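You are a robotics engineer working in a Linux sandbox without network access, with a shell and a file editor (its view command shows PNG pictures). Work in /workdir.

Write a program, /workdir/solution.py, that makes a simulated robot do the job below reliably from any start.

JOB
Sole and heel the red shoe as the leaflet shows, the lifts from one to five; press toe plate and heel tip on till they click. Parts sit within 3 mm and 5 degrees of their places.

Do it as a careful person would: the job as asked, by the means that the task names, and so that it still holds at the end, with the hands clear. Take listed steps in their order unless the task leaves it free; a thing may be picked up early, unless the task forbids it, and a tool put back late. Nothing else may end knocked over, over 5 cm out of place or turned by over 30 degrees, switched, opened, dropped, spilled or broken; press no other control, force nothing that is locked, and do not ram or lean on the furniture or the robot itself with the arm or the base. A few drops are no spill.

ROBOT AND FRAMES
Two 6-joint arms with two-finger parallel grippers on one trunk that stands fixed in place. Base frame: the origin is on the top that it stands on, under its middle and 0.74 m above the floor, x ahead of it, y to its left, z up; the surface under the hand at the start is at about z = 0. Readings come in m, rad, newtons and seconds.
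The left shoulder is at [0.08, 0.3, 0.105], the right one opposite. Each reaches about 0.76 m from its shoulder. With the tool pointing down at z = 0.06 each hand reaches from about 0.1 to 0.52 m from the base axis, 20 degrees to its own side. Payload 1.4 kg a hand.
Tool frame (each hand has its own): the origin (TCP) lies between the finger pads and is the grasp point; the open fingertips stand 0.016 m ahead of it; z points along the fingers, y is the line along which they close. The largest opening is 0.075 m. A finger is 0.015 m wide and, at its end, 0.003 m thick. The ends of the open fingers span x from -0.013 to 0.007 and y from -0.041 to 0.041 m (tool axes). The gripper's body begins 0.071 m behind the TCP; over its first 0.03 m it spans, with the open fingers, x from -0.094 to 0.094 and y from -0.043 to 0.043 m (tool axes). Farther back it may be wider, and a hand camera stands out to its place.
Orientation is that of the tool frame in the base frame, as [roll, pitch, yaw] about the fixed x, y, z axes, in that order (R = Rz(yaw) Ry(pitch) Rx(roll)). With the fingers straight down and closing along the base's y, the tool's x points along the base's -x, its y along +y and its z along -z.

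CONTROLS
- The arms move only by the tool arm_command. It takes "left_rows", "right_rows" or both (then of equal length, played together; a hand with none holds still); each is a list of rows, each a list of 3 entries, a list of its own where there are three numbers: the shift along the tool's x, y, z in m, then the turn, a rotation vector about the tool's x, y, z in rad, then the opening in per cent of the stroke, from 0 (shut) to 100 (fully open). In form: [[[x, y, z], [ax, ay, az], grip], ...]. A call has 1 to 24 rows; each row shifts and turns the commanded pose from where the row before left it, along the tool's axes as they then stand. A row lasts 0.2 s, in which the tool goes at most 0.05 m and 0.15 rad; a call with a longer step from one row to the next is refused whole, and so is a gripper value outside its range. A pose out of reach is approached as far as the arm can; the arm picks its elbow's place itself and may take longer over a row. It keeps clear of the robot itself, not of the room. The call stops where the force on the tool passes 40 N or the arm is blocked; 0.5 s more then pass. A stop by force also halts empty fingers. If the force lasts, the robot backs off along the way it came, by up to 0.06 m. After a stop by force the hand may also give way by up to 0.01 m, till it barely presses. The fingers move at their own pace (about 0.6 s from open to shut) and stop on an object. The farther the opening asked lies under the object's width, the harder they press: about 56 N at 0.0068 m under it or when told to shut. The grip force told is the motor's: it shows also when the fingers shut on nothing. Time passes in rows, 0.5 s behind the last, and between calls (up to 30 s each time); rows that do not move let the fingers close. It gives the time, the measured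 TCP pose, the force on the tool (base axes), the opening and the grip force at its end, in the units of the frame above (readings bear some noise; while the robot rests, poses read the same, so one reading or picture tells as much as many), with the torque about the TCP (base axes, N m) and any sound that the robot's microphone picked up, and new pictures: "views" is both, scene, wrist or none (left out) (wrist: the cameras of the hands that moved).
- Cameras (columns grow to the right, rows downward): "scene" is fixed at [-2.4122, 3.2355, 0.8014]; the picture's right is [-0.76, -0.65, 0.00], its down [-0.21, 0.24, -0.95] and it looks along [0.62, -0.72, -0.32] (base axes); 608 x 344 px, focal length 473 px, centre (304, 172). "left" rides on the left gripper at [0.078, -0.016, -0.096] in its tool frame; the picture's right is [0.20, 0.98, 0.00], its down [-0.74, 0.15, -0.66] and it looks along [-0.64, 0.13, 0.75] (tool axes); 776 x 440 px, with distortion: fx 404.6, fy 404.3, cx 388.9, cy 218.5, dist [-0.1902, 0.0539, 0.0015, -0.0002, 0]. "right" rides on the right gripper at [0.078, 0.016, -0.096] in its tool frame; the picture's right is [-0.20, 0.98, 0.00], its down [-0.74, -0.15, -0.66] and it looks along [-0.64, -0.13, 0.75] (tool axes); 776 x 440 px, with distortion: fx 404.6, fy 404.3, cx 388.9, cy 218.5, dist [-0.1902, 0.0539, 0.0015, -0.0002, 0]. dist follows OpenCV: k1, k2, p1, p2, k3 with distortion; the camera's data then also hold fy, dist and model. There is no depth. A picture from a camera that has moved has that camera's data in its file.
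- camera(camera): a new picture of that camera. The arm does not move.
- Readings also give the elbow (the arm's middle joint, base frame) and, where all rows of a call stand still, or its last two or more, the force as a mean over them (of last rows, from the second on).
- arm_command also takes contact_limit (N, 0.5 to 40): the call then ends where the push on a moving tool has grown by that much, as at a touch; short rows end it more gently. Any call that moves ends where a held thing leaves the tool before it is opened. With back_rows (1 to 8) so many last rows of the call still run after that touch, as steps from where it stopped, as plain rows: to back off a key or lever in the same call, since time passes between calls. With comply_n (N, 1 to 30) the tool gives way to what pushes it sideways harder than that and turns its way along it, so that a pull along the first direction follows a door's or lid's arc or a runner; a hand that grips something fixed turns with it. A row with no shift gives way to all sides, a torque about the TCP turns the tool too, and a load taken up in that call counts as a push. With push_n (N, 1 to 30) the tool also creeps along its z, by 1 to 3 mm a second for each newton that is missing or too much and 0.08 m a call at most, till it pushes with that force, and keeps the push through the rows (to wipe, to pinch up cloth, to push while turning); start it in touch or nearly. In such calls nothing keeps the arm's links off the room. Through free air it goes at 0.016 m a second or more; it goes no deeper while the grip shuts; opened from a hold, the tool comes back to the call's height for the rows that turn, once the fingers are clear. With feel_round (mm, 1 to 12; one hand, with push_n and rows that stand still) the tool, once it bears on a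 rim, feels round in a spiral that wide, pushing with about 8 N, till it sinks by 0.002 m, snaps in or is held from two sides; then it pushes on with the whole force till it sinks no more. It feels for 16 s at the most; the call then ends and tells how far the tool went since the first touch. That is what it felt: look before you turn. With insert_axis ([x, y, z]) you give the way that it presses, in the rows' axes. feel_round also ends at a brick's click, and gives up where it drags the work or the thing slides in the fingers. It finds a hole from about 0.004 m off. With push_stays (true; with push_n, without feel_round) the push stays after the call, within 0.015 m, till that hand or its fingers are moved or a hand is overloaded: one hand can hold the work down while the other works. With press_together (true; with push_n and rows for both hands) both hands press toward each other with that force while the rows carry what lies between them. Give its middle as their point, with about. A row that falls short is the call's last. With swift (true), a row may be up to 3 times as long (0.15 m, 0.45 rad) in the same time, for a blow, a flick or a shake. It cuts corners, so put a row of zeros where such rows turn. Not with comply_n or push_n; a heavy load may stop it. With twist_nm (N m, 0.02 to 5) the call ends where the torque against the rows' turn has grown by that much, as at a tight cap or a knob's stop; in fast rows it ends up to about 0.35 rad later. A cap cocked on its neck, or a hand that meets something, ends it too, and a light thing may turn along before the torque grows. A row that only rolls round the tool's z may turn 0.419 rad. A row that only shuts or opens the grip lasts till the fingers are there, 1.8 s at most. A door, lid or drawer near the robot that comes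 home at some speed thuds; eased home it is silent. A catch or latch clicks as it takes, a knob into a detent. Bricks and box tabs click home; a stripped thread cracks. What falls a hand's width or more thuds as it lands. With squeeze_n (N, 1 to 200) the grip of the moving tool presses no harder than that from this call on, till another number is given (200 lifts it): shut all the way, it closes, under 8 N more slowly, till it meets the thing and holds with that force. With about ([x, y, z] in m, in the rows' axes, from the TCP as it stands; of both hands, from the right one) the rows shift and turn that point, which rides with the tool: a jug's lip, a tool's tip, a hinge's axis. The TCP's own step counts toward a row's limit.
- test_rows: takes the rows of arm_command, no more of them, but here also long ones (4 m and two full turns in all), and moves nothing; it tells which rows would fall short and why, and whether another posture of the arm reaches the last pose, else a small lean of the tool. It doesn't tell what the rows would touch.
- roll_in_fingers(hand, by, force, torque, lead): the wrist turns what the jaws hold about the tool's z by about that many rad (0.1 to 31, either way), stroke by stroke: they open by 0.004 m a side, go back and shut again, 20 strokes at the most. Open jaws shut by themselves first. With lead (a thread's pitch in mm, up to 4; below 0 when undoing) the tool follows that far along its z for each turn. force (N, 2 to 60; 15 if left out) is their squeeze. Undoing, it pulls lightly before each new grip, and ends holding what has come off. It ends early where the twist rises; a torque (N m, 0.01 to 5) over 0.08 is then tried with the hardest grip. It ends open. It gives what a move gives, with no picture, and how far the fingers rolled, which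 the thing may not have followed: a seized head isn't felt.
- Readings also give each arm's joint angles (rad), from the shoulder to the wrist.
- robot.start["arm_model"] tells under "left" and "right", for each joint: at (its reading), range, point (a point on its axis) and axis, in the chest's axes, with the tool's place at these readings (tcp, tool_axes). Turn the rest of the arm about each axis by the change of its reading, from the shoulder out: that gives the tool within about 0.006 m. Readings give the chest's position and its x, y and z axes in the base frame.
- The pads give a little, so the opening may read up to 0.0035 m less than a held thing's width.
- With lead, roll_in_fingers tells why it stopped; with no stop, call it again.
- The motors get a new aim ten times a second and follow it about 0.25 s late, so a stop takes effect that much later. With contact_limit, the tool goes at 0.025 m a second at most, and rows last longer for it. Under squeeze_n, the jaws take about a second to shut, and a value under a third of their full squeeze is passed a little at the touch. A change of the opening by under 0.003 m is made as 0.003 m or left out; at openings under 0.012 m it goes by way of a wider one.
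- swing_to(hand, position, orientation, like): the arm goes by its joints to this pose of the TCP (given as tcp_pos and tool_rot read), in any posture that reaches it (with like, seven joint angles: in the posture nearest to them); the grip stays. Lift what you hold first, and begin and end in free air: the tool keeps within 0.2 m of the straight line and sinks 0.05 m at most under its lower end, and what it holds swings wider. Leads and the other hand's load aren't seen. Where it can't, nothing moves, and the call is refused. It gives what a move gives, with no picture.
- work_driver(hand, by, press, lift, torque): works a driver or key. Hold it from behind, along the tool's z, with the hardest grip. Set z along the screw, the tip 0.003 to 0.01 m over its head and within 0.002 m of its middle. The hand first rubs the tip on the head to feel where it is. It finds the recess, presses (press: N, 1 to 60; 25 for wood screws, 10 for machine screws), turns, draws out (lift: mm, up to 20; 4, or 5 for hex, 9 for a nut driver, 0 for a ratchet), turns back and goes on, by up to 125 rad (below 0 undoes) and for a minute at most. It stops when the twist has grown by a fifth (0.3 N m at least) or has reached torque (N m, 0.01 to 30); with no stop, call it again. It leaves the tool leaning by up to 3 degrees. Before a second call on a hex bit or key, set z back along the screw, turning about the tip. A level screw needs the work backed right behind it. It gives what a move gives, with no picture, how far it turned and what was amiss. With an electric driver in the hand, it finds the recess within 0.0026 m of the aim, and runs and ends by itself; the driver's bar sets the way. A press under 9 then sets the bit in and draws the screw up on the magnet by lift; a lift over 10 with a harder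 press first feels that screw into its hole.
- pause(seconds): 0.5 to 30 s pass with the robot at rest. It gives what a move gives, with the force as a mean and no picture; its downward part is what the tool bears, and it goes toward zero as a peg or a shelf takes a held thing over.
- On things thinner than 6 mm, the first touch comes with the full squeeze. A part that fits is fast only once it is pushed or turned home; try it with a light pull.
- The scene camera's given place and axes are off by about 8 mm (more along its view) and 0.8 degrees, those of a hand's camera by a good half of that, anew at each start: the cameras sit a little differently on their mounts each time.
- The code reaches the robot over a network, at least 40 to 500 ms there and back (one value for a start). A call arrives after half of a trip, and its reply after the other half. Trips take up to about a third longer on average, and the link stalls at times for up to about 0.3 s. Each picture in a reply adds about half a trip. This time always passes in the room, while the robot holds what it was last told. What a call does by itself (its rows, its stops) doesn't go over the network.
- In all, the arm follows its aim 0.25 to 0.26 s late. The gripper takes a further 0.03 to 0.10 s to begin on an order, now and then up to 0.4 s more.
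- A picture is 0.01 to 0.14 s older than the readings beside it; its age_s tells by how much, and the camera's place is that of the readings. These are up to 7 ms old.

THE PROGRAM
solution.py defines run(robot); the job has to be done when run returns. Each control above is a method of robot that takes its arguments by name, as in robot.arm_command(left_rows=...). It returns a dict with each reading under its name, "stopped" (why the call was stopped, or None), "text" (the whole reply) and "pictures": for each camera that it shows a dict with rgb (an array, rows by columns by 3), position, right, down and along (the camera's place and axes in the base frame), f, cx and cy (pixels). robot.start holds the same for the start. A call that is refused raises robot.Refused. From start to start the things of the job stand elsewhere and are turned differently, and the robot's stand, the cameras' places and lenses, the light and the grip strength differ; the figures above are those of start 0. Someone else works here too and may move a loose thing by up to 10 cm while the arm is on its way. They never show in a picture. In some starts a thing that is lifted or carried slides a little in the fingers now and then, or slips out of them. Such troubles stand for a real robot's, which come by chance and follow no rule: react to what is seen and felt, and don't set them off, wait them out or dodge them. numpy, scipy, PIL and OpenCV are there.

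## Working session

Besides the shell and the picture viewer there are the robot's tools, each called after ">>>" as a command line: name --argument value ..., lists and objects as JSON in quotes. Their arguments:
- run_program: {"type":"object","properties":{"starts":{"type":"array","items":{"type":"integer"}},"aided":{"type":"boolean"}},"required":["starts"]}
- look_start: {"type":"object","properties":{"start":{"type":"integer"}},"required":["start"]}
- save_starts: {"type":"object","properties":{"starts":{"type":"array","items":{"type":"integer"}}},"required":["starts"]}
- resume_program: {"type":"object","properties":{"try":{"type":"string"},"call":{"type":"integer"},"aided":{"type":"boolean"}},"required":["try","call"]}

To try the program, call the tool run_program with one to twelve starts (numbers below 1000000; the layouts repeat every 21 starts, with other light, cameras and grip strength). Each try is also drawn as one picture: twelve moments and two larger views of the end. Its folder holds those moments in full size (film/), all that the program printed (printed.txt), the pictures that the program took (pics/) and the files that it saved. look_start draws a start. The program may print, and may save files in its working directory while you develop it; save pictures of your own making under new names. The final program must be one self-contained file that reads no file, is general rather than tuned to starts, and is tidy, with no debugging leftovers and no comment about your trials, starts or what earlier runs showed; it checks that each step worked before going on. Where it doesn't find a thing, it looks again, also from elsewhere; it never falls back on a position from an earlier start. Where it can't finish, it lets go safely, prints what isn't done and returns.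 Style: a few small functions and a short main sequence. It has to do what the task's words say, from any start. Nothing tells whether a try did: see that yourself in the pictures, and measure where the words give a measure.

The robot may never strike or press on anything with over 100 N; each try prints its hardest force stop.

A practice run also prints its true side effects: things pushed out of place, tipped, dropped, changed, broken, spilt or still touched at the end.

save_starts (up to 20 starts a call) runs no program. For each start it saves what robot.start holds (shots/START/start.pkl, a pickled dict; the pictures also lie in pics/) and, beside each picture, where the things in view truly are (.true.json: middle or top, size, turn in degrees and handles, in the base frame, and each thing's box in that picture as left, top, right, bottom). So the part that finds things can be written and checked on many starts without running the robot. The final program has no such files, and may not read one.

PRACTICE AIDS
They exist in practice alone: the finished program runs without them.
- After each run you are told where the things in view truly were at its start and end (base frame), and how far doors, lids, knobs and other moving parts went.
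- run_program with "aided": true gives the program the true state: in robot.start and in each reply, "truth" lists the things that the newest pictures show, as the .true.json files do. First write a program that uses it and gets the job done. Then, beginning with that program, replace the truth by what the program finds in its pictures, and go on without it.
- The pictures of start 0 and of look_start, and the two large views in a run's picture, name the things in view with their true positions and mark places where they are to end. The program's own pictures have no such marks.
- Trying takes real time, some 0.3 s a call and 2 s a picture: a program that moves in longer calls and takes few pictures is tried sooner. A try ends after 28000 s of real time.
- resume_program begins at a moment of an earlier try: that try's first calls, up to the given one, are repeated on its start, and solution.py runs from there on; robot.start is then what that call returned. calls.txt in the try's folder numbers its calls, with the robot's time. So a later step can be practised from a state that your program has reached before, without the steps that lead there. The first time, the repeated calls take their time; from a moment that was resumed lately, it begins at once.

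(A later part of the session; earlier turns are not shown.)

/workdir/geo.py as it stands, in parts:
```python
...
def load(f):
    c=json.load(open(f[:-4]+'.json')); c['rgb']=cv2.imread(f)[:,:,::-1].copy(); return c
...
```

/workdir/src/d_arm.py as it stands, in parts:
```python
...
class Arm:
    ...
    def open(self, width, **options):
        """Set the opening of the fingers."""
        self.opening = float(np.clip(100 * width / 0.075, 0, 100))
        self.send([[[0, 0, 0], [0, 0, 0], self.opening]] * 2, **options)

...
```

```bash
cd /workdir; cat src/e_world.py src/f_route.py
```

```text
# ---------------------------------------------------------------- the world

class Mark:
    """A thing at rest, with what is known of its pose before any picture."""

    def __init__(self, shape, T, sigma):
        self.shape, self.pose, self.prior, self.sigma, self.columns = shape, T, T, sigma, None


class World:
    """Where the things lie and how the arms err, as all pictures so far are best explained."""

    ARM_SIGMA = np.r_[spread((15, 8, 8), 1), np.array([1, 1, 1, 4, 4, 4]) * DEG, spread(1, 0.25)]
    LOCAL_SIGMA, FIT_SIGMA = spread(0.3, 0.1), spread(0.15, 0.3)

    def __init__(self, robot):
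        self.left, self.right = self.arms = Arm(robot, "left"), Arm(robot, "right")
        self.left.columns, self.right.columns = np.arange(36).reshape(2, 18)
        self.marks, self.shots, self.places, self.shoe, self.loose = [], [], {}, None, list(PARTS)
        self.covariance = np.diag(np.tile(self.ARM_SIGMA, 2) ** 2)

    def add(self, shape, T, sigma):
        mark = Mark(shape, T, sigma)
        mark.columns = len(self.covariance) + np.arange(6)
        self.marks.append(mark)
        self.covariance = block_diag(self.covariance, np.diag(sigma ** 2))
        return mark

    def effects(self, arm, bent):
        """The tool's pose at these joint angles, and how each error of the arm moves it."""
        chain, twists, _ = arm.chain(bent + arm.offsets)
        back = adjoint(inv(chain @ arm.flange))
        return arm.base @ chain @ arm.flange, np.c_[back, back @ twists, np.eye(6)]

    def adjust(self):
        """One Gauss-Newton step on the arms' errors and the marks' poses. Each picture has a small error of its own."""
        hold = 1 / np.concatenate([self.ARM_SIGMA] * 2 + [mark.sigma for mark in self.marks]) ** 2
        state = np.concatenate([np.r_[log(arm.base), arm.offsets, log(arm.flange)] for arm in self.arms]
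                               + [log(inv(mark.prior) @ mark.pose) for mark in self.marks])
        H, g, systems = np.diag(hold), -hold * state, []
        for shot in self.shots:
            tool, effects = self.effects(shot.arm, shot.bent)
            columns = np.concatenate([shot.arm.columns] + [mark.columns for mark in shot.fits])
            misses = [log(inv(tool @ shot.arm.mount @ fit.pose) @ mark.pose) for mark, fit in shot.fits.items()]
            B = np.vstack([-adjoint(inv(mark.pose) @ tool) for mark in shot.fits])
            W, J = shot.info * shot.trust[:, None], np.c_[B @ effects, np.eye(len(B))]
            gain = np.linalg.solve(np.diag(shot.calm / self.LOCAL_SIGMA ** 2) + B.T @ W @ B, B.T @ W)
            pull = J.T @ (W - W @ B @ gain)
            H[np.ix_(columns, columns)] += pull @ J
            g[columns] -= pull @ np.concatenate(misses)
            systems.append((shot, columns, np.concatenate(misses), J, B, gain))
        self.covariance = inv(H)
        step = self.covariance @ g
        for arm in self.arms:
            base, offsets, flange = step[arm.columns].reshape(3, 6)
            arm.base, arm.offsets, arm.flange = arm.base @ exp(base), arm.offsets + offsets, arm.flange @ exp(flange)
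        for mark in self.marks:
            mark.pose = mark.pose @ exp(step[mark.columns])
        for shot, columns, miss, J, B, gain in systems:
            miss = miss + J @ step[columns]
            local = -gain @ miss
            miss = miss + B @ local
            shot.trust = np.repeat(1 / (1 + (miss * (shot.info @ miss)).reshape(-1, 6).sum(1) / 12), 6)
            shot.calm, shot.arm.local = min(1, 10 / (4 + norm(local / self.LOCAL_SIGMA) ** 2)), exp(local)
        return np.abs(step).max()

    def note(self, arm, fits):
        """Take in the fits of one picture."""
        floor = np.diag(self.FIT_SIGMA ** 2)
        info = block_diag(*[fit.info @ inv(np.eye(6) + floor @ fit.info) for fit in fits.values()])
        self.shots.append(SimpleNamespace(arm=arm, bent=arm.bent, fits=fits, info=info, trust=np.ones(len(info)), calm=1))
        for turn in range(8):
            if self.adjust() < 0.002 and turn:
                break

    def doubt(self, arm, mark):
        """The covariance of the mark's pose as the arm's camera will see it."""
        tool, effects = self.effects(arm, arm.bent)
        B, columns = -adjoint(inv(mark.pose) @ tool), np.r_[arm.columns, mark.columns]
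        J = np.c_[B @ effects, np.eye(6)]
        return J @ self.covariance[np.ix_(columns, columns)] @ J.T + B * (2 * self.LOCAL_SIGMA) ** 2 @ B.T

    def sight(self, view, arm, mark):
        """The fit of a mark where it is expected; None where it does not show there."""
        T = inv(arm.camera()) @ mark.pose
        blockers = [] if mark is self.shoe else [(self.shoe.shape, inv(arm.camera()) @ self.shoe.pose)]
        if norm(T[:3, 3]) > 0.45 or len(view.edges(mark.shape, T, blockers)[0]) < 25:
            return None
        fit = view.track(mark.shape, T, 2 * self.doubt(arm, mark), blockers)
        return fit if fit.support > 0.45 and fit.share > 0.2 else None

    def snap(self, arm):
        """A picture in which the fingers are known to hide things."""
        view = arm.picture()
        view.blockers = [(finger_shape(arm.width), inv(arm.mount))]
        return view

    def look(self, arm):
        """Take a picture and learn from all known things in it. Gives the view and their fits."""
        view = self.snap(arm)
        if arm.held:
            self.fit_held(view, arm)
        fits = {mark: fit for mark in [self.shoe, *self.places.values()] if (fit := self.sight(view, arm, mark))}
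        if fits:
            self.note(arm, fits)
        return view, fits

    def fit_held(self, view, arm):
        """Find how the held part sits in the fingers."""
        shape, T = arm.held.shape, inv(arm.mount) @ arm.grasp
        fit = view.refine(shape, T, spread(0.7, 1.5))
        if fit.support < 0.55:
            wide = view.track(shape, T, np.diag(spread(3, 6) ** 2))
            fit = wide if wide.support > fit.support + 0.05 else fit
        if fit.support < 0.4 or abs(arm.width - arm.held.width) > 7 * MM:
            arm.held = None
            raise Lost("a part slipped from the fingers")
        arm.grasp = arm.mount @ fit.pose
        view.blockers.append((shape, fit.pose))

    def fit_fingers(self, arm):
        """Find how the camera sits on the hand, from its open fingers; tell whether they showed well."""
        moves = np.random.default_rng(0).normal(size=(6000, 6)) * spread((6, 4, 6), 0)
        fit = arm.picture().search(finger_shape(arm.width), inv(arm.mount), moves, spread(6, 0.3))[0]
        if fit.support > 0.7:
            arm.mount = inv(fit.pose)
        return fit.support > 0.7

    def spot_shoe(self, arm):
        """Seek the shoe at the largest red patch in a picture; tell whether it is there."""
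        view, eye = self.snap(arm), arm.camera()
        red, green, blue = cv2.GaussianBlur(view.rgb, (0, 0), 2).transpose(2, 0, 1) + 10
        _, labels, sizes, _ = cv2.connectedComponentsWithStats(((red > 2.3 * np.maximum(green, blue))
                                                                & view.free(())).astype(np.uint8))
        if sizes[1:, 4].max(initial=0) < 2500:
            return False
        patch = meet(eye, np.argwhere(labels == 1 + sizes[1:, 4].argmax())[::10, ::-1], SHOE_HEIGHT - 0.005)
        middle, shape, fits = patch.mean(0), shoe_shape(), []
        way = np.linalg.svd(patch - middle, full_matrices=False)[2][0]
        moves = np.random.default_rng(0).normal(size=(30000, 6)) * spread((18, 18, 10), (3, 3, 7))
        moves = moves @ adjoint(pose((0.09, 0, 0.02))).T
        for yaw in np.arctan2(way[1], way[0]) + np.array([0, np.pi]):
            T = level((*middle[:2], SHOE_HEIGHT), yaw) @ pose((-0.08, 0, 0))
            fits += view.search(shape, inv(eye) @ T, moves, LOOSE)
        fit = max(fits, key=lambda fit: fit.support * min(fit.share, 0.6))
        if fit.support < 0.55 or fit.share < 0.5:
            return False
        T = eye @ fit.pose
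        self.shoe = self.add(shape, level((*T[:2, 3], SHOE_HEIGHT), heading(T)), spread((50, 50, 2), (0.1, 0.1, 20)))
        self.note(arm, {self.shoe: fit})
        return True

    def spot(self, view, arm, part):
        """Seek a part anywhere in the picture, lying level on its block, a board or the table."""
        eye, rng = arm.camera(), np.random.default_rng(len(self.shots))
        blockers = [(mark.shape, inv(eye) @ mark.pose) for mark in [self.shoe, *self.places.values()]]
        small = cv2.resize(view.rgb, None, fx=1 / 3, fy=1 / 3, interpolation=cv2.INTER_AREA)
        likely = cv2.dilate(cv2.erode((suits(part, small) > 0.7).astype(np.uint8), np.ones((2, 2))), np.ones((5, 5)))
        uv = 6 * np.argwhere(likely[::2, ::2] & view.free(blockers)[::6, ::6])[:, ::-1]
        uv = uv[norm(meet(eye, uv, BLOCK_HEIGHT) - eye[:3, 3], axis=1) < 0.36]
        if not len(uv):
            return
        yaws = np.arange(0, 2 * np.pi, max(5 * MM / norm(part.shape.points, axis=1).max(), 3 * DEG))
        moves = np.zeros((len(uv) * len(yaws), 6))
        heights = part.foot + rng.choice([0, BOARD_HEIGHT, BLOCK_HEIGHT, BLOCK_HEIGHT], (len(moves), 1))
        moves[:, :3] = meet(eye, np.repeat(uv, len(yaws), 0), heights + part.thick) - (0, 0, part.thick)
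        moves[:, 5] = np.tile(yaws, len(uv))
        for fit in view.search(part.shape, inv(eye), moves, LOOSE, blockers, keep=4):
            colour, T = view.colour(part, fit.pose, blockers), eye @ fit.pose
            rivals = [suits(other, colour) for other in HEEL_PARTS if part in HEEL_PARTS]
            if fit.support > 0.6 and fit.share > 0.7 and suits(part, colour) >= max([0.6, *rivals]):
                self.place(part, level(T[:3, 3], heading(T)))
                self.note(arm, {self.places[part]: fit})
                return

    def place(self, part, T):
        self.places[part] = self.add(part.shape, T, spread(10, (1, 1, 5)))
# ---------------------------------------------------------------- ways through free air

HEEL_PIN_ROOM = Shape().solid(list(product((-3, 27), (-3, 3), (0, 39))))


def clearance(world, arm, T, width=None):
    """About how far the hand at T, with what it holds, stays from the shoe."""
    if not world.shoe:
        return 1
    points = hand_points(round(arm.width if width is None else width, 3))
    if arm.held:
        points = np.r_[points, apply(arm.grasp, arm.held.shape.points[::3])]
    points = apply(inv(world.shoe.pose) @ T, points)
    return min(world.shoe.shape.distance(points), HEEL_PIN_ROOM.distance(points))


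def tucked(q):
    """The posture drawn in and raised, in which the arm swings over everything."""
    return np.r_[q[0], -0.32, 1.714, 1.429, np.pi / 2, q[5]]


def room(world, arm, stations):
    """The least clearance on the way through the stations."""
    return min(clearance(world, arm, arm.tool(q)) for a, b in zip(stations, stations[1:]) for q in np.linspace(a, b, 9)[1:])


def way_out(world, arm, q):
    """Stations from q to the tucked posture that keep clear of the shoe."""
    T, ways = arm.tool(q), [[q, tucked(q)]]
    wanted = min(0.02, clearance(world, arm, T))
    for shift in [(0, 0, 0.03), (-0.04, 0, 0.02), (0, 0.04, 0.03), (0, 0.07, 0.06), (-0.07, 0, 0.02), (0, -0.05, 0.04)]:
        if room(world, arm, ways[-1]) >= wanted:
            return ways[-1]
        if arm.margin(pose(shift) @ T) > -0.3:
            aside = arm.nearest(pose(shift) @ T, 0.04)
            ways.append([q, aside, tucked(aside)])
    return max(ways, key=lambda way: room(world, arm, way))


def travel(world, arm, T=None):
    """Go to a pose through free air, or with none to the resting posture."""
    q = tucked(arm.at) if T is None else arm.nearest(T, 0.04)
    for _ in range(3):
        near = norm(log(inv(arm.tool()) @ arm.tool(q)) / spread(120, 50)) < 1
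        if near and room(world, arm, [arm.q, q]) > 0.015:
            stations = [q]
        else:
            stations = way_out(world, arm, arm.q)[1:] + way_out(world, arm, q)[::-1]
        if arm.swing(*stations):
            return
    raise Failed(f"the {arm.hand} arm is blocked")


def gaze(world, arm, target, yaw, distance):
    """Bring a place into the camera's view, clear of the fingers; tell whether that can be done."""
    sight = apply(arm.mount, distance * unit(np.array([0, -0.17, 1])))
    for lean in np.arange(0, 36, 4) * DEG:
        T = pose(target) @ pointing(yaw, lean) @ pose(-sight)
        if arm.margin(T) > 0.08 and clearance(world, arm, T) > 0.025 and T[2, 3] > 0.085:
            travel(world, arm, T)
            return True
    return False
```

```bash
cd /workdir; cat src/g_job.py src/z_dev.py; cat new.py mont.py
```

```text
# ---------------------------------------------------------------- getting ready

def find_shoe(world):
    arm = world.left
    for pan in (0.4, 0.7, 0.1, 1.0, 0.55, -0.2):
        arm.swing(tucked(np.r_[pan, arm.at[1:5], pan]))
        if world.spot_shoe(arm):
            return
    raise Failed("the red shoe is not to be seen")


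def calibrate(world):
    """Fit the cameras to the fingers, find the shoe and look at it from all sides that the work needs."""
    for arm in world.arms:
        for _ in range(3):
            travel(world, arm)
            if world.fit_fingers(arm):
                break
            arm.shift((0, 0, -0.03))
        else:
            raise Failed(f"the {arm.hand} camera does not show the fingers")
    find_shoe(world)
    left, right = world.arms
    for along, yaw, distance in [(0.05, 90, 0.21), (0.13, 60, 0.2), (0.06, 20, 0.22), (0.07, 130, 0.2)]:
        if gaze(world, left, apply(world.shoe.pose, np.array([along, 0, 0.01])), heading(world.shoe.pose) + yaw * DEG, distance):
            world.look(left)
    for part, lean in (TOE_PLATE, 28), (LIFTS[0], 15), (SOLE, 18):
        travel(world, left, up(0.05) @ world.shoe.pose @ part.seat @ part.grip(lean * DEG))
        world.look(left)
    travel(world, left)
    for along, yaw, distance in [(0.14, 140, 0.23), (0.12, 110, 0.22), (0.15, 170, 0.21)]:
        if gaze(world, right, apply(world.shoe.pose, np.array([along, 0, 0.02])), heading(world.shoe.pose) + yaw * DEG, distance):
            world.look(right)
    travel(world, right)


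# ---------------------------------------------------------------- finding and taking parts

def use(world, arm):
    """Rest the other arm, out of this one's way."""
    other = world.arms[arm is world.left]
    if np.abs(other.q - tucked(other.at)).max() > 0.1:
        travel(world, other)


def seek(world, part, last=None):
    """Look around for a part, first where it was last, noting other parts on the way."""
    arms = world.arms[::-1] if part in HEEL_PARTS else world.arms
    views = [(arm, arm.points[0] * (1, 1, 0) + reach * np.array([np.cos(pan), np.sin(pan), 0]))
             for arm, inward in zip(arms, (1, -1) if part in HEEL_PARTS else (-1, 1))
             for reach, pan in np.array(SURVEY) * (1, inward * DEG)]
    for arm, target in views:
        use(world, arm)
        outward = target - arm.points[0]
        if gaze(world, arm, target, np.arctan2(outward[1], outward[0]), 0.24):
            view, _ = world.look(arm)
            for other in [part, *world.loose]:
                if other not in world.places and (other is part or (other in HEEL_PARTS) == (arm is world.right)):
                    world.spot(view, arm, other)
            if part in world.places:
                return
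    raise Failed(f"the {part.name} is not to be seen")


SURVEY = [(0.3, -25), (0.3, 25), (0.4, 0), (0.4, 35), (0.26, 0), (0.4, -30), (0.26, 55), (0.26, -50), (0.38, 65)]


def opening(part):
    return min(part.width + 12 * MM, 0.075)


def ease(world, arm, part, T, heights):
    """How freely the hand stands at these heights over T; at 1 there is ample room."""
    poses = [up(height) @ T for height in heights]
    return min(1, *[arm.margin(U) / 0.14 for U in poses], *[clearance(world, arm, U, opening(part)) / 0.012 for U in poses])


def choose_grip(world, part):
    """The arm and grip to take a part with, and whether it can then be set without a new grip."""
    rest, seat = world.places[part].pose, world.shoe.pose @ part.seat
    arm = world.left if rest[1, 3] > 0.06 else world.right
    if arm is world.left:
        grips = [part.grip(lean * DEG) for lean in (15, 18, 21, 24, 28, 32, 12)]
        eases = [min(ease(world, arm, part, rest @ grip, (0, 0.015)), arm.margin(up(part.entry + 3 * MM) @ seat @ grip) / 0.14)
                 for grip in grips]
        if max(eases) > 0.5:
            return arm, grips[np.argmax(eases)], True
    for cant in 0, 8, -8, 15, -15:
        grips = [part.grip(lean * DEG, cant * DEG) for lean in (15, 20, 25, 10, 30, 5, 0, -6)]
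        eases = [ease(world, arm, part, rest @ grip, (0, 0.02, 0.045)) for grip in grips]
        if max(eases) > 0.5:
            return arm, grips[np.argmax(eases)], False
    raise Failed(f"the {part.name} lies out of reach")


def pick(world, arm, part, grip):
    """Take a part from where it lies, looking on the way down."""
    mark = world.places[part]
    use(world, arm)
    wide = clearance(world, arm, up(0.015) @ mark.pose @ grip, 0.075) > 0.012
    arm.open(0.075 if wide else opening(part))
    travel(world, arm, up(0.045) @ mark.pose @ grip)
    for height in 0.015, 0.006, 0:
        if mark not in world.look(arm)[1]:
            raise Lost(f"the {part.name} is not where it was")
        if height == 0.006:
            arm.open(opening(part))
        arm.go(up(height) @ mark.pose @ grip, gain=1 if height > 0.01 else 0.7)
    for _ in range(3):
        world.look(arm)
        if np.abs(log(inv(arm.tool()) @ mark.pose @ grip) / spread((1.2, 1.2, 0.6), 1.5)).max() < 1:
            break
        arm.go(mark.pose @ grip)
    arm.open(0)
    arm.held, arm.grasp = part, inv(arm.tool()) @ world.places.pop(part).pose
    arm.grasp[1, 3] = 0
    arm.go(up(0.02) @ arm.tool(), gain=0)
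    world.look(arm)


def let_go(world, arm):
    """Open the fingers a little, draw them up and open them fully."""
    arm.open(min(arm.width + 8 * MM, 0.075))
    arm.held = None
    arm.go(up(0.02) @ arm.tool(), gain=0)


def set_down(world, arm):
    """Lay the held part on the table between the arms, where the left hand takes it best."""
    part = arm.held
    spot = level((world.shoe.pose @ pose((0.095, -0.13, 0)))[:3, 3] * (1, 1, 0) + (0, 0, part.foot), heading(world.shoe.pose) + 15 * DEG)
    travel(world, arm, up(0.04) @ spot @ inv(arm.grasp))
    world.look(arm)
    arm.go(up(0.008) @ spot @ inv(arm.grasp), gain=1)
    arm.shift((0, 0, -0.016), pace=0.002, contact_limit=5)
    T = arm.tool() @ arm.grasp
    let_go(world, arm)
    world.place(part, level(T[:3, 3], heading(T)))
    world.look(arm)


# ---------------------------------------------------------------- setting parts

def miss(world, part, T):
    """How far the farthest point of a part at T lies beside its seat, and the least and most that it lies over it."""
    off = apply(inv(world.shoe.pose @ part.seat) @ T, part.face) - part.face
    return norm(off[:, :2], axis=1).max(), off[:, 2].min(), off[:, 2].max()


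def insert(world, part):
    """Bring the held part over its seat and lower it on to it."""
    arm = world.left

    def over(height):
        return up(height) @ world.shoe.pose @ part.seat @ inv(arm.grasp)

    def state():
        world.look(arm)
        return miss(world, part, arm.tool() @ arm.grasp)

    travel(world, arm, over(part.entry + 0.018))
    world.look(arm)
    arm.go(over(part.entry + 0.008), gain=1)
    for attempt in range(4):
        world.look(arm)
        for _ in range(6):
            arm.go(over(part.entry + 0.002))
            if state()[0] < 0.8 * MM:
                break
        depth = max(part.entry - 0.005, 0)
        arm.go(over(depth), gain=0.3, pace=0.002)
        if state()[1] < depth + 2.5 * MM or not depth:
            break
        arm.go(over(part.entry + 0.005), gain=0)
    else:
        raise Failed(f"the {part.name} does not go on its pins")
    if depth:
        arm.go(over(0.008), gain=0, pace=0.004)
        state()
        arm.go(over(0), gain=0.3, pace=0.002)
        state()
    if part.clicks:
        arm.heard = ""
        for _ in range(5):
            arm.shift((0, 0, -0.002))
            state()
            if "click" in arm.heard or arm.force[2] > 28:
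                break
        arm.go(arm.tool(), gain=1)
    let_go(world, arm)


def inspect(world, part):
    """The pose of a part on the shoe."""
    arm = world.left
    arm.open(0.075)
    view = world.snap(arm)
    fit = view.track(part.shape, inv(arm.camera()) @ world.shoe.pose @ part.seat, np.diag(spread(2, 2) ** 2))
    view.blockers.append((part.shape, fit.pose))
    if shoe := world.sight(view, arm, world.shoe):
        world.note(arm, {world.shoe: shoe})
    return arm.camera() @ fit.pose, fit


def fit_part(world, part):
    for _ in range(6):
        try:
            if part not in world.places:
                seek(world, part)
            arm, grip, direct = choose_grip(world, part)
            pick(world, arm, part, grip)
            if not direct:
                set_down(world, arm)
                continue
            insert(world, part)
        except Lost as trouble:
            print(trouble)
            world.places.pop(part, None)
            continue
        inspect(world, part)
        world.shoe.shape.add(part.shape, part.seat)
        world.loose.remove(part)
        return
    raise Failed(f"the {part.name} could not be set")


def run(robot):
    world = World(robot)
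    try:
        calibrate(world)
        for part in PARTS:
            fit_part(world, part)
    except (Failed, robot.Refused) as trouble:
        print(f"Stopped: {trouble}. Not done: {', '.join(part.name for part in world.loose)}.")
    for arm in world.arms:
        travel(world, arm)
# ================================================================ development only
import pickle as _pickle, time as _time, traceback as _tb
np.set_printoptions(precision=2, suppress=True, linewidth=220)
_SH = level([.3414, .2072, .1187], -90 * DEG)
_D = SimpleNamespace(n=0, log=[], truth={}, t0=_time.process_time(), save=True, rt=0)
def _md(v): return np.r_[v[:3] / MM, v[3:] / DEG].round(1)
def _tpart(x):
    n = x['name']
    if n == 'heel lift': return LIFTS[int(np.argmin(np.abs(np.array([.05, .048, .046, .043, .041]) - x['size'][1])))]
    return {'cork filler': CORK, 'leather sole': SOLE, 'rubber heel tip': HEEL_TIP, 'shank': SHANK, 'toe plate': TOE_PLATE}.get(n)
def _say(*a): print(f"[{_D.n} {_D.rt:.0f}s]", *a)
class _Robot:
    def __init__(s, r): s.r = r; s.start = r.start; s.Refused = r.Refused; _D.log.append(('start', {}, r.start))
    def __getattr__(s, name):
        def call(**kw):
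            rep = getattr(s.r, name)(**kw); _D.n += 1; _D.rt = rep.get('time', _D.rt)
            keep = {k: v for k, v in rep.items() if k != 'pictures'}
            keep['pictures'] = {c: {k: v for k, v in p.items() if k != 'rgb'} for c, p in rep.get('pictures', {}).items()}
            _D.log.append((name, kw, keep))
            if rep.get('truth'): _D.truth = {_tpart(x): x for x in rep['truth'] if _tpart(x)}
            odd = [l for l in rep['text'].split('\n') if not l.startswith(('time', 'left_', 'right_', 'chest', 'left joints', 'right joints', 'truth'))]
            if name != 'camera' and (odd or rep['stopped']): _say('   !!', rep['stopped'], odd)
            return rep
        return call
def _overlay(view, items, name):
    if not _D.save: return
    im = view.rgb.astype(np.uint8)[:, :, ::-1].copy()
    for shape, T, B in items:
        keep = view.blockers; view.blockers = [b for b in keep if b[0] is not shape]
        p, n = view.edges(shape, T, B); view.blockers = keep
        if not len(p): continue
        uv = project(apply(T, p)); d, f = view.measure(uv, n, 2)
        for u, dd, ff in zip(uv, d, f):
            cv2.circle(im, tuple(np.rint(u * 16).astype(int)), 10, (0, 255, 0) if ff * np.exp(-(dd / 1.2) ** 2) > .3 else (255, 0, 255), -1, cv2.LINE_AA, 4)
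    cv2.imwrite(f'o{_D.n:03d}.jpg', im, [cv2.IMWRITE_JPEG_QUALITY, 88])
def _name(world, m): return 'shoe' if m is world.shoe else next((p.name.replace(' ', '')[:5] for p, k in world.places.items() if k is m), '?')
_look, _held, _note = World.look, World.fit_held, World.note
def _look2(world, arm):
    view, fits = _look(world, arm); eye = inv(arm.camera())
    items = [(m.shape, f.pose, []) for m, f in fits.items()] + ([(arm.held.shape, inv(arm.mount) @ arm.grasp, [])] if arm.held else [])
    _overlay(view, items, '')
    s = ' '.join(f"{_name(world, m)}:{f.support:.2f}/{f.share:.1f}" for m, f in fits.items())
    extra = ''
    if arm.held:
        p = arm.held; e = log(inv(world.shoe.pose @ p.seat) @ arm.tool() @ arm.grasp)
        if norm(e[:3]) < .07:
            extra = f" seat {_md(e)}"
            if p in _D.truth: extra += f" T{_terr(p)}"
    _say('  look', arm.hand[0], s, 'loc', _md(log(arm.local))[:3], 'F', arm.force, extra)
    return view, fits
def _terr(p):
    x = _D.truth[p]; P = apply(_SH @ p.seat, p.shape.points); m = (P.min(0) + P.max(0)) / 2; d = _SH[:3, :3].T @ (np.array(x['centre']) - m)
    return f"{(d / MM).round(1)} yaw {x['yaw'] + 90:.0f} tilt {x.get('tilt')}"
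def _held2(world, view, arm):
    g = arm.grasp; p = arm.held
    try: _held(world, view, arm)
    except Lost:
        _overlay(view, [(p.shape, inv(arm.mount) @ g, [])], ''); _say('  held LOST width', arm.width); raise
    view.blockers.pop(); f = view.refine(p.shape, inv(arm.mount) @ arm.grasp, spread(.01, .01), reaches=(2,)); view.blockers.append((p.shape, f.pose))
    d = _md(log(inv(g) @ arm.grasp))
    if np.abs(d).max() > .25 or f.support < .6: _say(f'  held {f.support:.2f}/{f.share:.1f} moved', d, 'w', arm.width)
World.look, World.fit_held = _look2, _held2
def _trace(name, show=None):
    f = globals()[name]
    def g(world, *a, **k):
        _say(name, *[getattr(x, 'name', getattr(x, 'hand', '')) for x in a])
        r = f(world, *a, **k)
        if show: show(world, a, r)
        return r
    globals()[name] = g
def _ins(world, a, r):
    p = a[0]; T, fit = r
    _say('  inspected', p.name, f'{fit.support:.2f}/{fit.share:.1f}', _md(log(inv(world.shoe.pose @ p.seat) @ T)), _terr(p) if p in _D.truth else '')
for _n in 'calibrate seek pick set_down insert let_go press nudge'.split():
    if _n in globals(): _trace(_n)
_trace('inspect', _ins)
_trace('choose_grip', lambda w, a, r: _say('  grip', r[0].hand, 'tilt', round(180 - tilt(r[1]) / DEG), r[2], 'at', _md(log(w.places[a[0]].pose))))
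_run = run
def run(robot):
    try: _run(_Robot(robot))
    except Exception: _tb.print_exc(); print(_tb.format_exc())
    finally:
        print('cpu', round(_time.process_time() - _D.t0))
        if _D.save: _pickle.dump(_D.log, open('log.pkl', 'wb'))
import glob,pickle,time,json,sys
for f in sorted(glob.glob('/workdir/src/[a-y]_*.py')): exec(compile(open(f).read(),f,'exec'))
from mont import mont
np.set_printoptions(precision=3,suppress=True,linewidth=200)
def draw(view,items,sc=1,box=None):
    im=view.rgb.astype(np.uint8)[:,:,::-1].copy()
    if box is None: box=(0,0,*CANVAS)
    x0,y0,x1,y1=box;im=cv2.resize(im[y0:y1,x0:x1],None,fx=sc,fy=sc,interpolation=cv2.INTER_CUBIC)
    for it in items:
        p,n=view.edges(*it)
        if not len(p): continue
        uv=project(apply(it[1],p));d,f=view.measure(uv,n,2)
        for u,dd,ff in zip(uv,d,f):
            cv2.circle(im,tuple(np.rint(((u-[x0,y0]+.5)*sc-.5)*16).astype(int)),int(10*max(1,sc/2)),(0,255,0) if ff*np.exp(-(dd/1.2)**2)>.3 else (255,0,255),-1,cv2.LINE_AA,4)
    return im
class Fake:
    def __init__(s,start): s.start=start;s.next=start
    def camera(s,camera): return s.next
def tpart(x):
    n=x['name']
    if n=='heel lift': return LIFTS[int(np.argmin(np.abs(np.array([.05,.048,.046,.043,.041])-x['size'][1])))]
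    return {'cork filler':CORK,'leather sole':SOLE,'rubber heel tip':HEEL_TIP,'shank':SHANK,'toe plate':TOE_PLATE}.get(n)
def tpose(x):
    p=tpart(x);m=(p.shape.points.min(0)+p.shape.points.max(0))/2
    return level([*x['centre'][:2],x['foot_top_z'][0]+p.foot],x['yaw']*DEG)@pose([-m[0],-m[1],0])
def md(v): return np.r_[v[:3]/MM,v[3:]/DEG].round(2)
import sys,cv2,numpy as np,glob
def mont(files,out,cols=2,sc=1.0,flip=True):
    ims=[]
    for f in files:
        im=cv2.imread(f) if isinstance(f,str) else f
        if flip: im=im[::-1,::-1].copy()
        if sc!=1: im=cv2.resize(im,None,fx=sc,fy=sc,interpolation=cv2.INTER_AREA if sc<1 else cv2.INTER_CUBIC)
        if isinstance(f,str): cv2.putText(im,f.split('/')[-1][:-4],(4,14),0,0.5,(0,255,255),1)
        ims.append(im)
    H=max(i.shape[0] for i in ims);W=max(i.shape[1] for i in ims)
    ims=[np.pad(i,((0,H-i.shape[0]),(0,W-i.shape[1]),(0,0))) for i in ims]
    while len(ims)%cols: ims.append(np.zeros_like(ims[0]))
    cv2.imwrite(out,np.vstack([np.hstack(ims[i:i+cols]) for i in range(0,len(ims),cols)]))
if __name__=='__main__':
    mont(sys.argv[3:],'tmp/m.png',int(sys.argv[1]),float(sys.argv[2]))
```

```bash
cd /workdir; ls runs; cat runs/009_start0/printed.txt | head -120; ls runs/009_start0 | head -60; cat ex3.py
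```

```text
002_start1
003_start0
004_start0
005_start12
005_start3
005_start8
006_start12
007_start3
007_start8
008_start0
009_start0
010_start0
010_start3
[0 0s] calibrate
[8 11s]   look l shoe:0.71/1.3 loc [ 0.2  0.1 -0. ] F [-2.9  2.1 -3.7] 
[10 14s]   look l shoe:0.76/1.2 loc [-0.1  0.1 -0.1] F [-3.9  3.8 -3. ] 
[12 19s]   look l shoe:0.76/1.2 loc [ 0.1 -0.1 -0. ] F [ 0.7  0.7 -0.4] 
[14 25s]   look l shoe:0.70/1.3 loc [ 0.  -0.   0.2] F [ 2.3 -4.6  3.7] 
[16 30s]   look l shoe:0.79/0.9 loc [ 0.3 -0.2 -0.1] F [-3.3  0.9 -3.2] 
[18 36s]   look l shoe:0.65/0.6 loc [-0.   0.3 -0.2] F [-3.4  0.  -2.1] 
[21 45s]   look r shoe:0.72/1.0 loc [-0. -0.  0.] F [-2.4 -4.7 -4.8] 
[23 48s]   look r shoe:0.57/1.2 loc [ 0.  -0.2 -0.2] F [1.1 2.6 2.8] 
[25 54s]   look r shoe:0.68/1.2 loc [ 0.1 -0.  -0.1] F [-2.4 -2.9 -3. ] 
[26 60s] seek shank
[28 63s]   look l  loc [-0.   0.3 -0.2] F [-2.  -0.3  1.1] 
[28 63s] choose_grip shank
[28 63s]   grip left tilt 18 True at [213.3 462.2  24.7   0.4   0.5 -73.4]
[28 63s] pick left shank 
[31 72s]   look l shank:0.89/0.8 sole:0.81/0.5 loc [-0.1  0.  -0.1] F [0.  0.2 1.7] 
[33 75s]   look l shank:0.91/0.8 sole:0.76/0.5 loc [ 0.2 -0.3  0.2] F [-1.5 -2.1  1.5] 
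[36 78s]   look l shank:0.90/0.8 sole:0.75/0.5 loc [-0.2  0.1 -0. ] F [-0.2  0.   2.2] 
[38 80s]   look l shank:0.87/0.8 sole:0.74/0.4 loc [0.  0.  0.1] F [-0.2 -0.5  1.3] 
[40 82s]   look l shank:0.86/0.8 loc [-0.   0.1 -0.1] F [-0.1  2.4  0. ] 
[42 84s]   look l shank:0.86/0.8 sole:0.75/0.4 loc [ 0.   0.1 -0. ] F [ 0.5  0.8 -1.6] 
[46 89s]   held 0.80/0.6 moved [ 0.1  0.   0.5 -0.7 -1.7  0.2] w 0.0149
[46 89s]   look l sole:0.77/0.5 loc [ 0.2 -0.1  0.1] F [ 0.3  0.5 -2.6] 
[46 89s] insert shank
[48 95s]   look l shoe:0.86/0.2 sole:0.81/0.2 loc [ 0.   0.1 -0. ] F [-3.9 -0.4 -2.7]  seat [ 0.1 -1.8 61.9 -0.2  0.1 -0.3] T[ 2.6 -4.4 61.3] yaw 0 tilt 2
[50 97s]   look l shoe:0.78/0.3 loc [-0.   0.4 -0.2] F [ 2.8 -1.   1.4]  seat [ 0.2 -0.2 51.7 -0.1 -0.3  0. ] T[ 2.6 -1.4 50.3] yaw 0 tilt 2
[52 99s]   look l shoe:0.78/0.3 loc [ 0.   0.1 -0.1] F [ 2.9 -1.   2.2]  seat [ 0.2 -0.3 45.3 -0.3 -0.6  0. ] T[ 2.6 -1.4 44.3] yaw 0 tilt 2
[54 101s]   look l shoe:0.77/0.3 loc [-0.1 -0.1 -0.3] F [3.  1.  6.4]  seat [ 1.2 -0.2 42.6 -0.3 -1.  -0.2] T[ 2.6 -1.4 41.3] yaw 0 tilt 2
[56 103s]   look l shoe:0.78/0.3 loc [-0.1 -0.1 -0.2] F [ 3.9 -1.1  2. ]  seat [ 1.2 -0.2 49.  -0.1 -0.6 -0.1] T[ 2.6 -1.4 47.3] yaw 0 tilt 2
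[58 105s]   look l shoe:0.78/0.3 loc [-0.   0.1 -0.2] F [0.8 0.4 0.4]  seat [-0.5 -0.  45.3 -0.1  0.   0.2] T[ 0.6 -1.4 43.3] yaw 0 tilt 3
[60 107s]   look l shoe:0.78/0.3 loc [ 0.1 -0.  -0.1] F [ 3.  -0.6  1.3]  seat [-0.4  0.1 37.7 -0.3 -0.   0.1] T[ 1.6 -1.4 35.3] yaw 0 tilt 3
[62 110s]   held 0.85/0.6 moved [ 0.3 -0.2 -0.3  0.   1.  -0.3] w 0.0149
[62 110s]   look l shoe:0.76/0.3 loc [ 0.1 -0.  -0.2] F [3.1 0.  3.7]  seat [ 0.7 -0.7  9.1 -0.2  1.  -0.3] T[ 1.6 -1.4  6.3] yaw 0 tilt 3
[64 113s]   look l shoe:0.78/0.3 loc [-0.2 -0.2 -0.6] F [ 1.3  7.5 15.6]  seat [ 1.  -1.   7.7 -0.  -1.  -0.3] T[ 0.6 -1.4  7.3] yaw 1 tilt 2
[64 113s] let_go left
[66 117s] inspect shank
[68 118s]   inspected shank 0.91/0.8 [-0.3 -0.2  0.9 -0.7 -0.6  0.1] [-0.4  0.6  0.3] yaw 0 tilt 0
[68 118s] seek cork filler
[70 124s]   look l sole:0.90/1.1 loc [-0.1  0.1 -0.1] F [-3.2 -1.2 -1. ] 
[72 130s]   look l sole:0.97/0.4 loc [-0.4 -0.2 -0.2] F [-6.5  0.1 -2. ] 
[72 130s] choose_grip cork filler
[72 130s]   grip left tilt 32 True at [659.  247.5  10.4   0.9   0.6 -90.7]
[72 130s] pick left cork filler 
Stopped: the left hand cannot reach a place. Not done: cork filler, sole, toe plate, lift 1, lift 2, lift 3, lift 4, lift 5, heel tip.
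cpu 14
calls.txt
film
film.png
log.pkl
o008.jpg
o010.jpg
o012.jpg
o014.jpg
o016.jpg
o018.jpg
o021.jpg
o023.jpg
o025.jpg
o028.jpg
o031.jpg
o033.jpg
o036.jpg
o038.jpg
o040.jpg
o042.jpg
o046.jpg
o048.jpg
o050.jpg
o052.jpg
o054.jpg
o056.jpg
o058.jpg
o060.jpg
o062.jpg
o064.jpg
o070.jpg
o072.jpg
pics
printed.txt
solution.py
def _run(robot):
    world = World(robot); calibrate(world); arm = world.left
    for width, x, z, yaw, lean in [(.02, 155, 30.4, 90, 18), (.02, 155, 30.4, 90, 32), (0, 155, 30.4, 90, 18), (.03, 75, float(rise(75)), 180, -22), (.03, 15, 0, 180, -15), (.03, 15, 0, 180, -30)]:
        arm.open(width)
        G = pose(np.array([x, 0, z]) * MM) @ pointing(yaw * DEG, lean * DEG) @ pose((-2 * MM, 0, -16 * MM))
        travel(world, arm, up(.04) @ world.shoe.pose @ G); world.look(arm)
        arm.go(up(.015) @ world.shoe.pose @ G, gain=1); world.look(arm)
        arm.go(up(.009) @ world.shoe.pose @ G)
        print('CASE', width, x, yaw, lean)
        for k in range(12):
            arm.shift((0, 0, -.0015)); _look(world, arm); T = inv(world.shoe.pose) @ arm.tool()
            P = apply(T, np.array([(a, s * (arm.width * 500 + 1), 16) for a in (7, -3.8) for s in (1, -1)]) * MM) / MM
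            h = P[:, 2] - (z if x > 130 else rise(P[:, 0]))
            print('   tips', h.round(2), 'x', P[::2, 0].round(1), 'F', arm.force, 'read z', round(arm.reading[2, 3] * 1e3, 1), 'loc', _md(log(arm.local)))
            if arm.force[2] > 18: break
        arm.shift((0, 0, .04))
    travel(world, arm)
```

View /workdir/start0/pics/000_left.png

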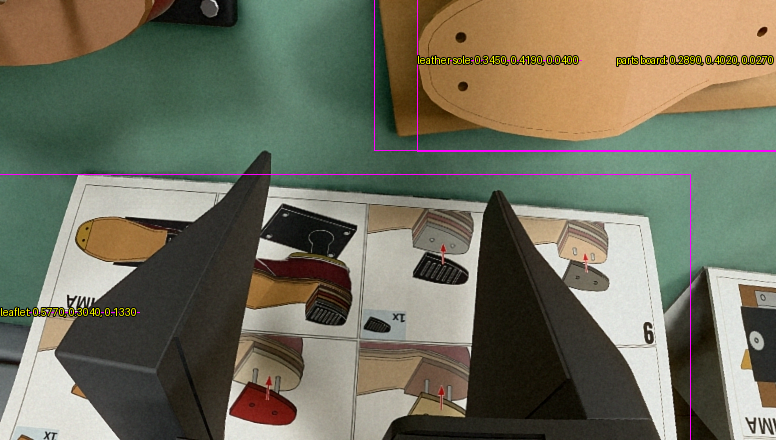

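View /workdir/start0/pics/000_right.png

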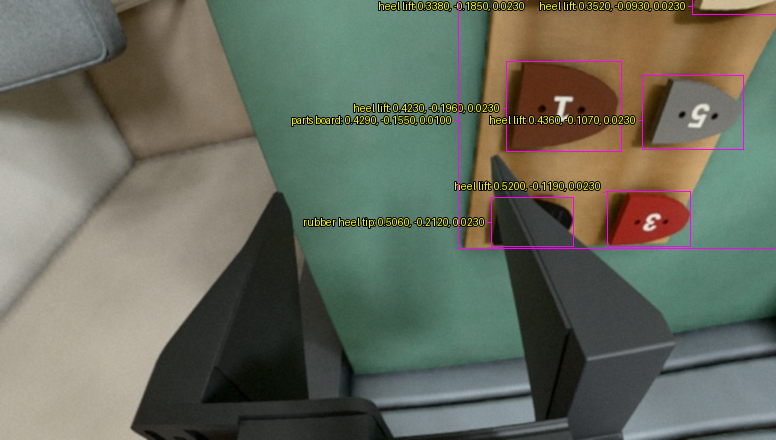

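View /workdir/runs/009_start0/film.png

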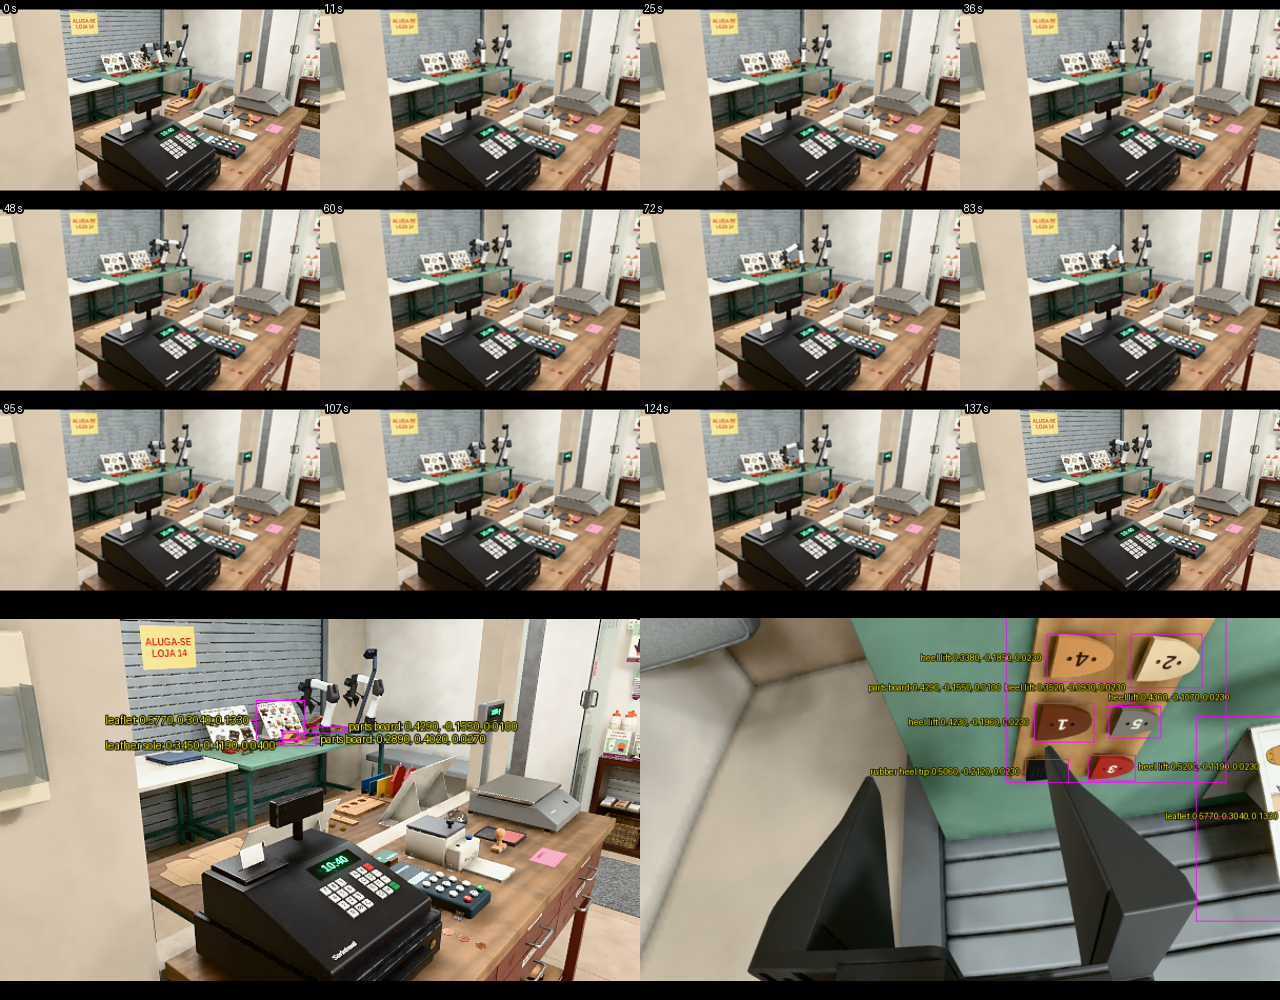

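```bash
cd /workdir; cat t_reach.py | head -30; cat t_plan.py; ls shots; python -c "
import json,glob
for f in glob.glob('shots/0/pics/*true*'):
    print(f); 
    for x in json.load(open(f)): print(x)
" 2>&1 | head -60
```

```text
from new import *
SH=level([.3414,.2072,.1187],-90*DEG);shoe=shoe_shape()
st=pickle.load(open('shots/0/start.pkl','rb'));w=World(Fake(st))
BO={SOLE:(-92,62),SHANK:(-122,-50),CORK:(55-155,-50+3),TOE_PLATE:(115-192.5,-51+6.2),LIFTS[0]:(34,0),LIFTS[1]:(-58,-85),LIFTS[2]:(-58,85),LIFTS[3]:(34,-85),LIFTS[4]:(-58,0),HEEL_TIP:(34,85)}
LAY=[]
for i in range(20):
    B={}
    for f in glob.glob(f'shots/{i}/pics/*.true.json'):
        for x in json.load(open(f))['things']:
            if x['name']=='parts board': B[x['size'][0]>.2]=level([*x['centre'][:2],0],x['yaw']*DEG)
    LAY.append({p:B[p not in HEEL_PARTS]@pose([BO[p][0]*MM+p.seat[0,3],BO[p][1]*MM+p.seat[1,3],.02+p.foot]) for p in PARTS})
def hand_points(width):
    return np.concatenate([np.concatenate([np.linspace(a,b,6) for a in c for b in c]) for _,_,c in finger_shape(width).solids])
if __name__=='__main__':
  for a in w.arms: print(a.limits.T, a.chain(a.tucked(a.at))[0][:3])
  for p in PARTS[:4]:
    pts=hand_points(.075)
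    for lean in (5,10,15,20,25,30,35,40):
        G=p.grip(lean*DEG,.001);U=SH@p.seat@G;a=w.left
        pk=np.array([[a.margin(up(h)@L[p]@G) for h in (0,.015,.045)] for L in LAY]);cl=np.array([min(shoe.distance(apply(inv(SH)@up(h)@L[p]@G,pts)) for h in (0,.02,.045)) for L in LAY])
        print(p.name,lean,'place',np.round([a.margin(up(h)@U) for h in (0,p.entry+.003,p.entry+.015)],2),'pick',pk.min(0).round(2),(pk>.08).sum(0),'clear',np.sort(cl/MM)[:6].round(0))
  for lean in (5,10,15,20,25,30):
    print(lean,'heel',np.round([w.left.margin(up(h)@SH@LIFTS[0].seat@LIFTS[0].grip(lean*DEG,0)) for h in (0,.037,.05)],2))
    pk=np.array([[w.right.margin(up(h)@L[p]@p.grip(lean*DEG,0)) for h in (0,.015,.045)] for L in LAY for p in HEEL_PARTS]);print('   right pick',pk.min(0).round(2),(pk>.08).sum(0))
    for xy in [(.19,.11),(.21,.11),(.21,.13)]:
        print('   ',xy,[(y,*[round(float(min(a.margin(up(h)@level([*xy,0],(y-90)*DEG)@LIFTS[0].grip(lean*DEG,0)) for h in (0,.045))),2) for a in w.arms]) for y in (0,15,30,45)])
from t_reach import *
from types import SimpleNamespace as NS
w.shoe=NS(shape=shoe,pose=SH)
for i,La in enumerate(LAY):
    o=[];t0=time.time()
    for p in PARTS:
        w.places={p:NS(pose=La[p])}
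        try: a,G,d=choose_grip(w,p)
        except Failed as e: o.append(str(e));continue
        T=up(.045)@La[p]@G;a.q=a.at;a.width=.075 if clearance(w,a,up(.015)@La[p]@G,.075)>.012 else opening(p)
        way=way_out(w,a,a.nearest(T,.04))
        o.append(f"{a.hand[0]}{180-tilt(G)/DEG:.0f}{'' if d else '*'}/{ease(w,a,p,La[p]@G,(0,.015)):.1f}/{len(way)}:{min(99,room(w,a,way)/MM):.0f}")
    print(i,*o,round(time.time()-t0,1))
0
1
10
11
12
13
14
15
16
17
18
19
2
3
4
5
6
7
8
9
shots/0/pics/000_scene.true.json
time_s
things
shots/0/pics/000_right.true.json
time_s
things
shots/0/pics/000_left.true.json
time_s
things
```

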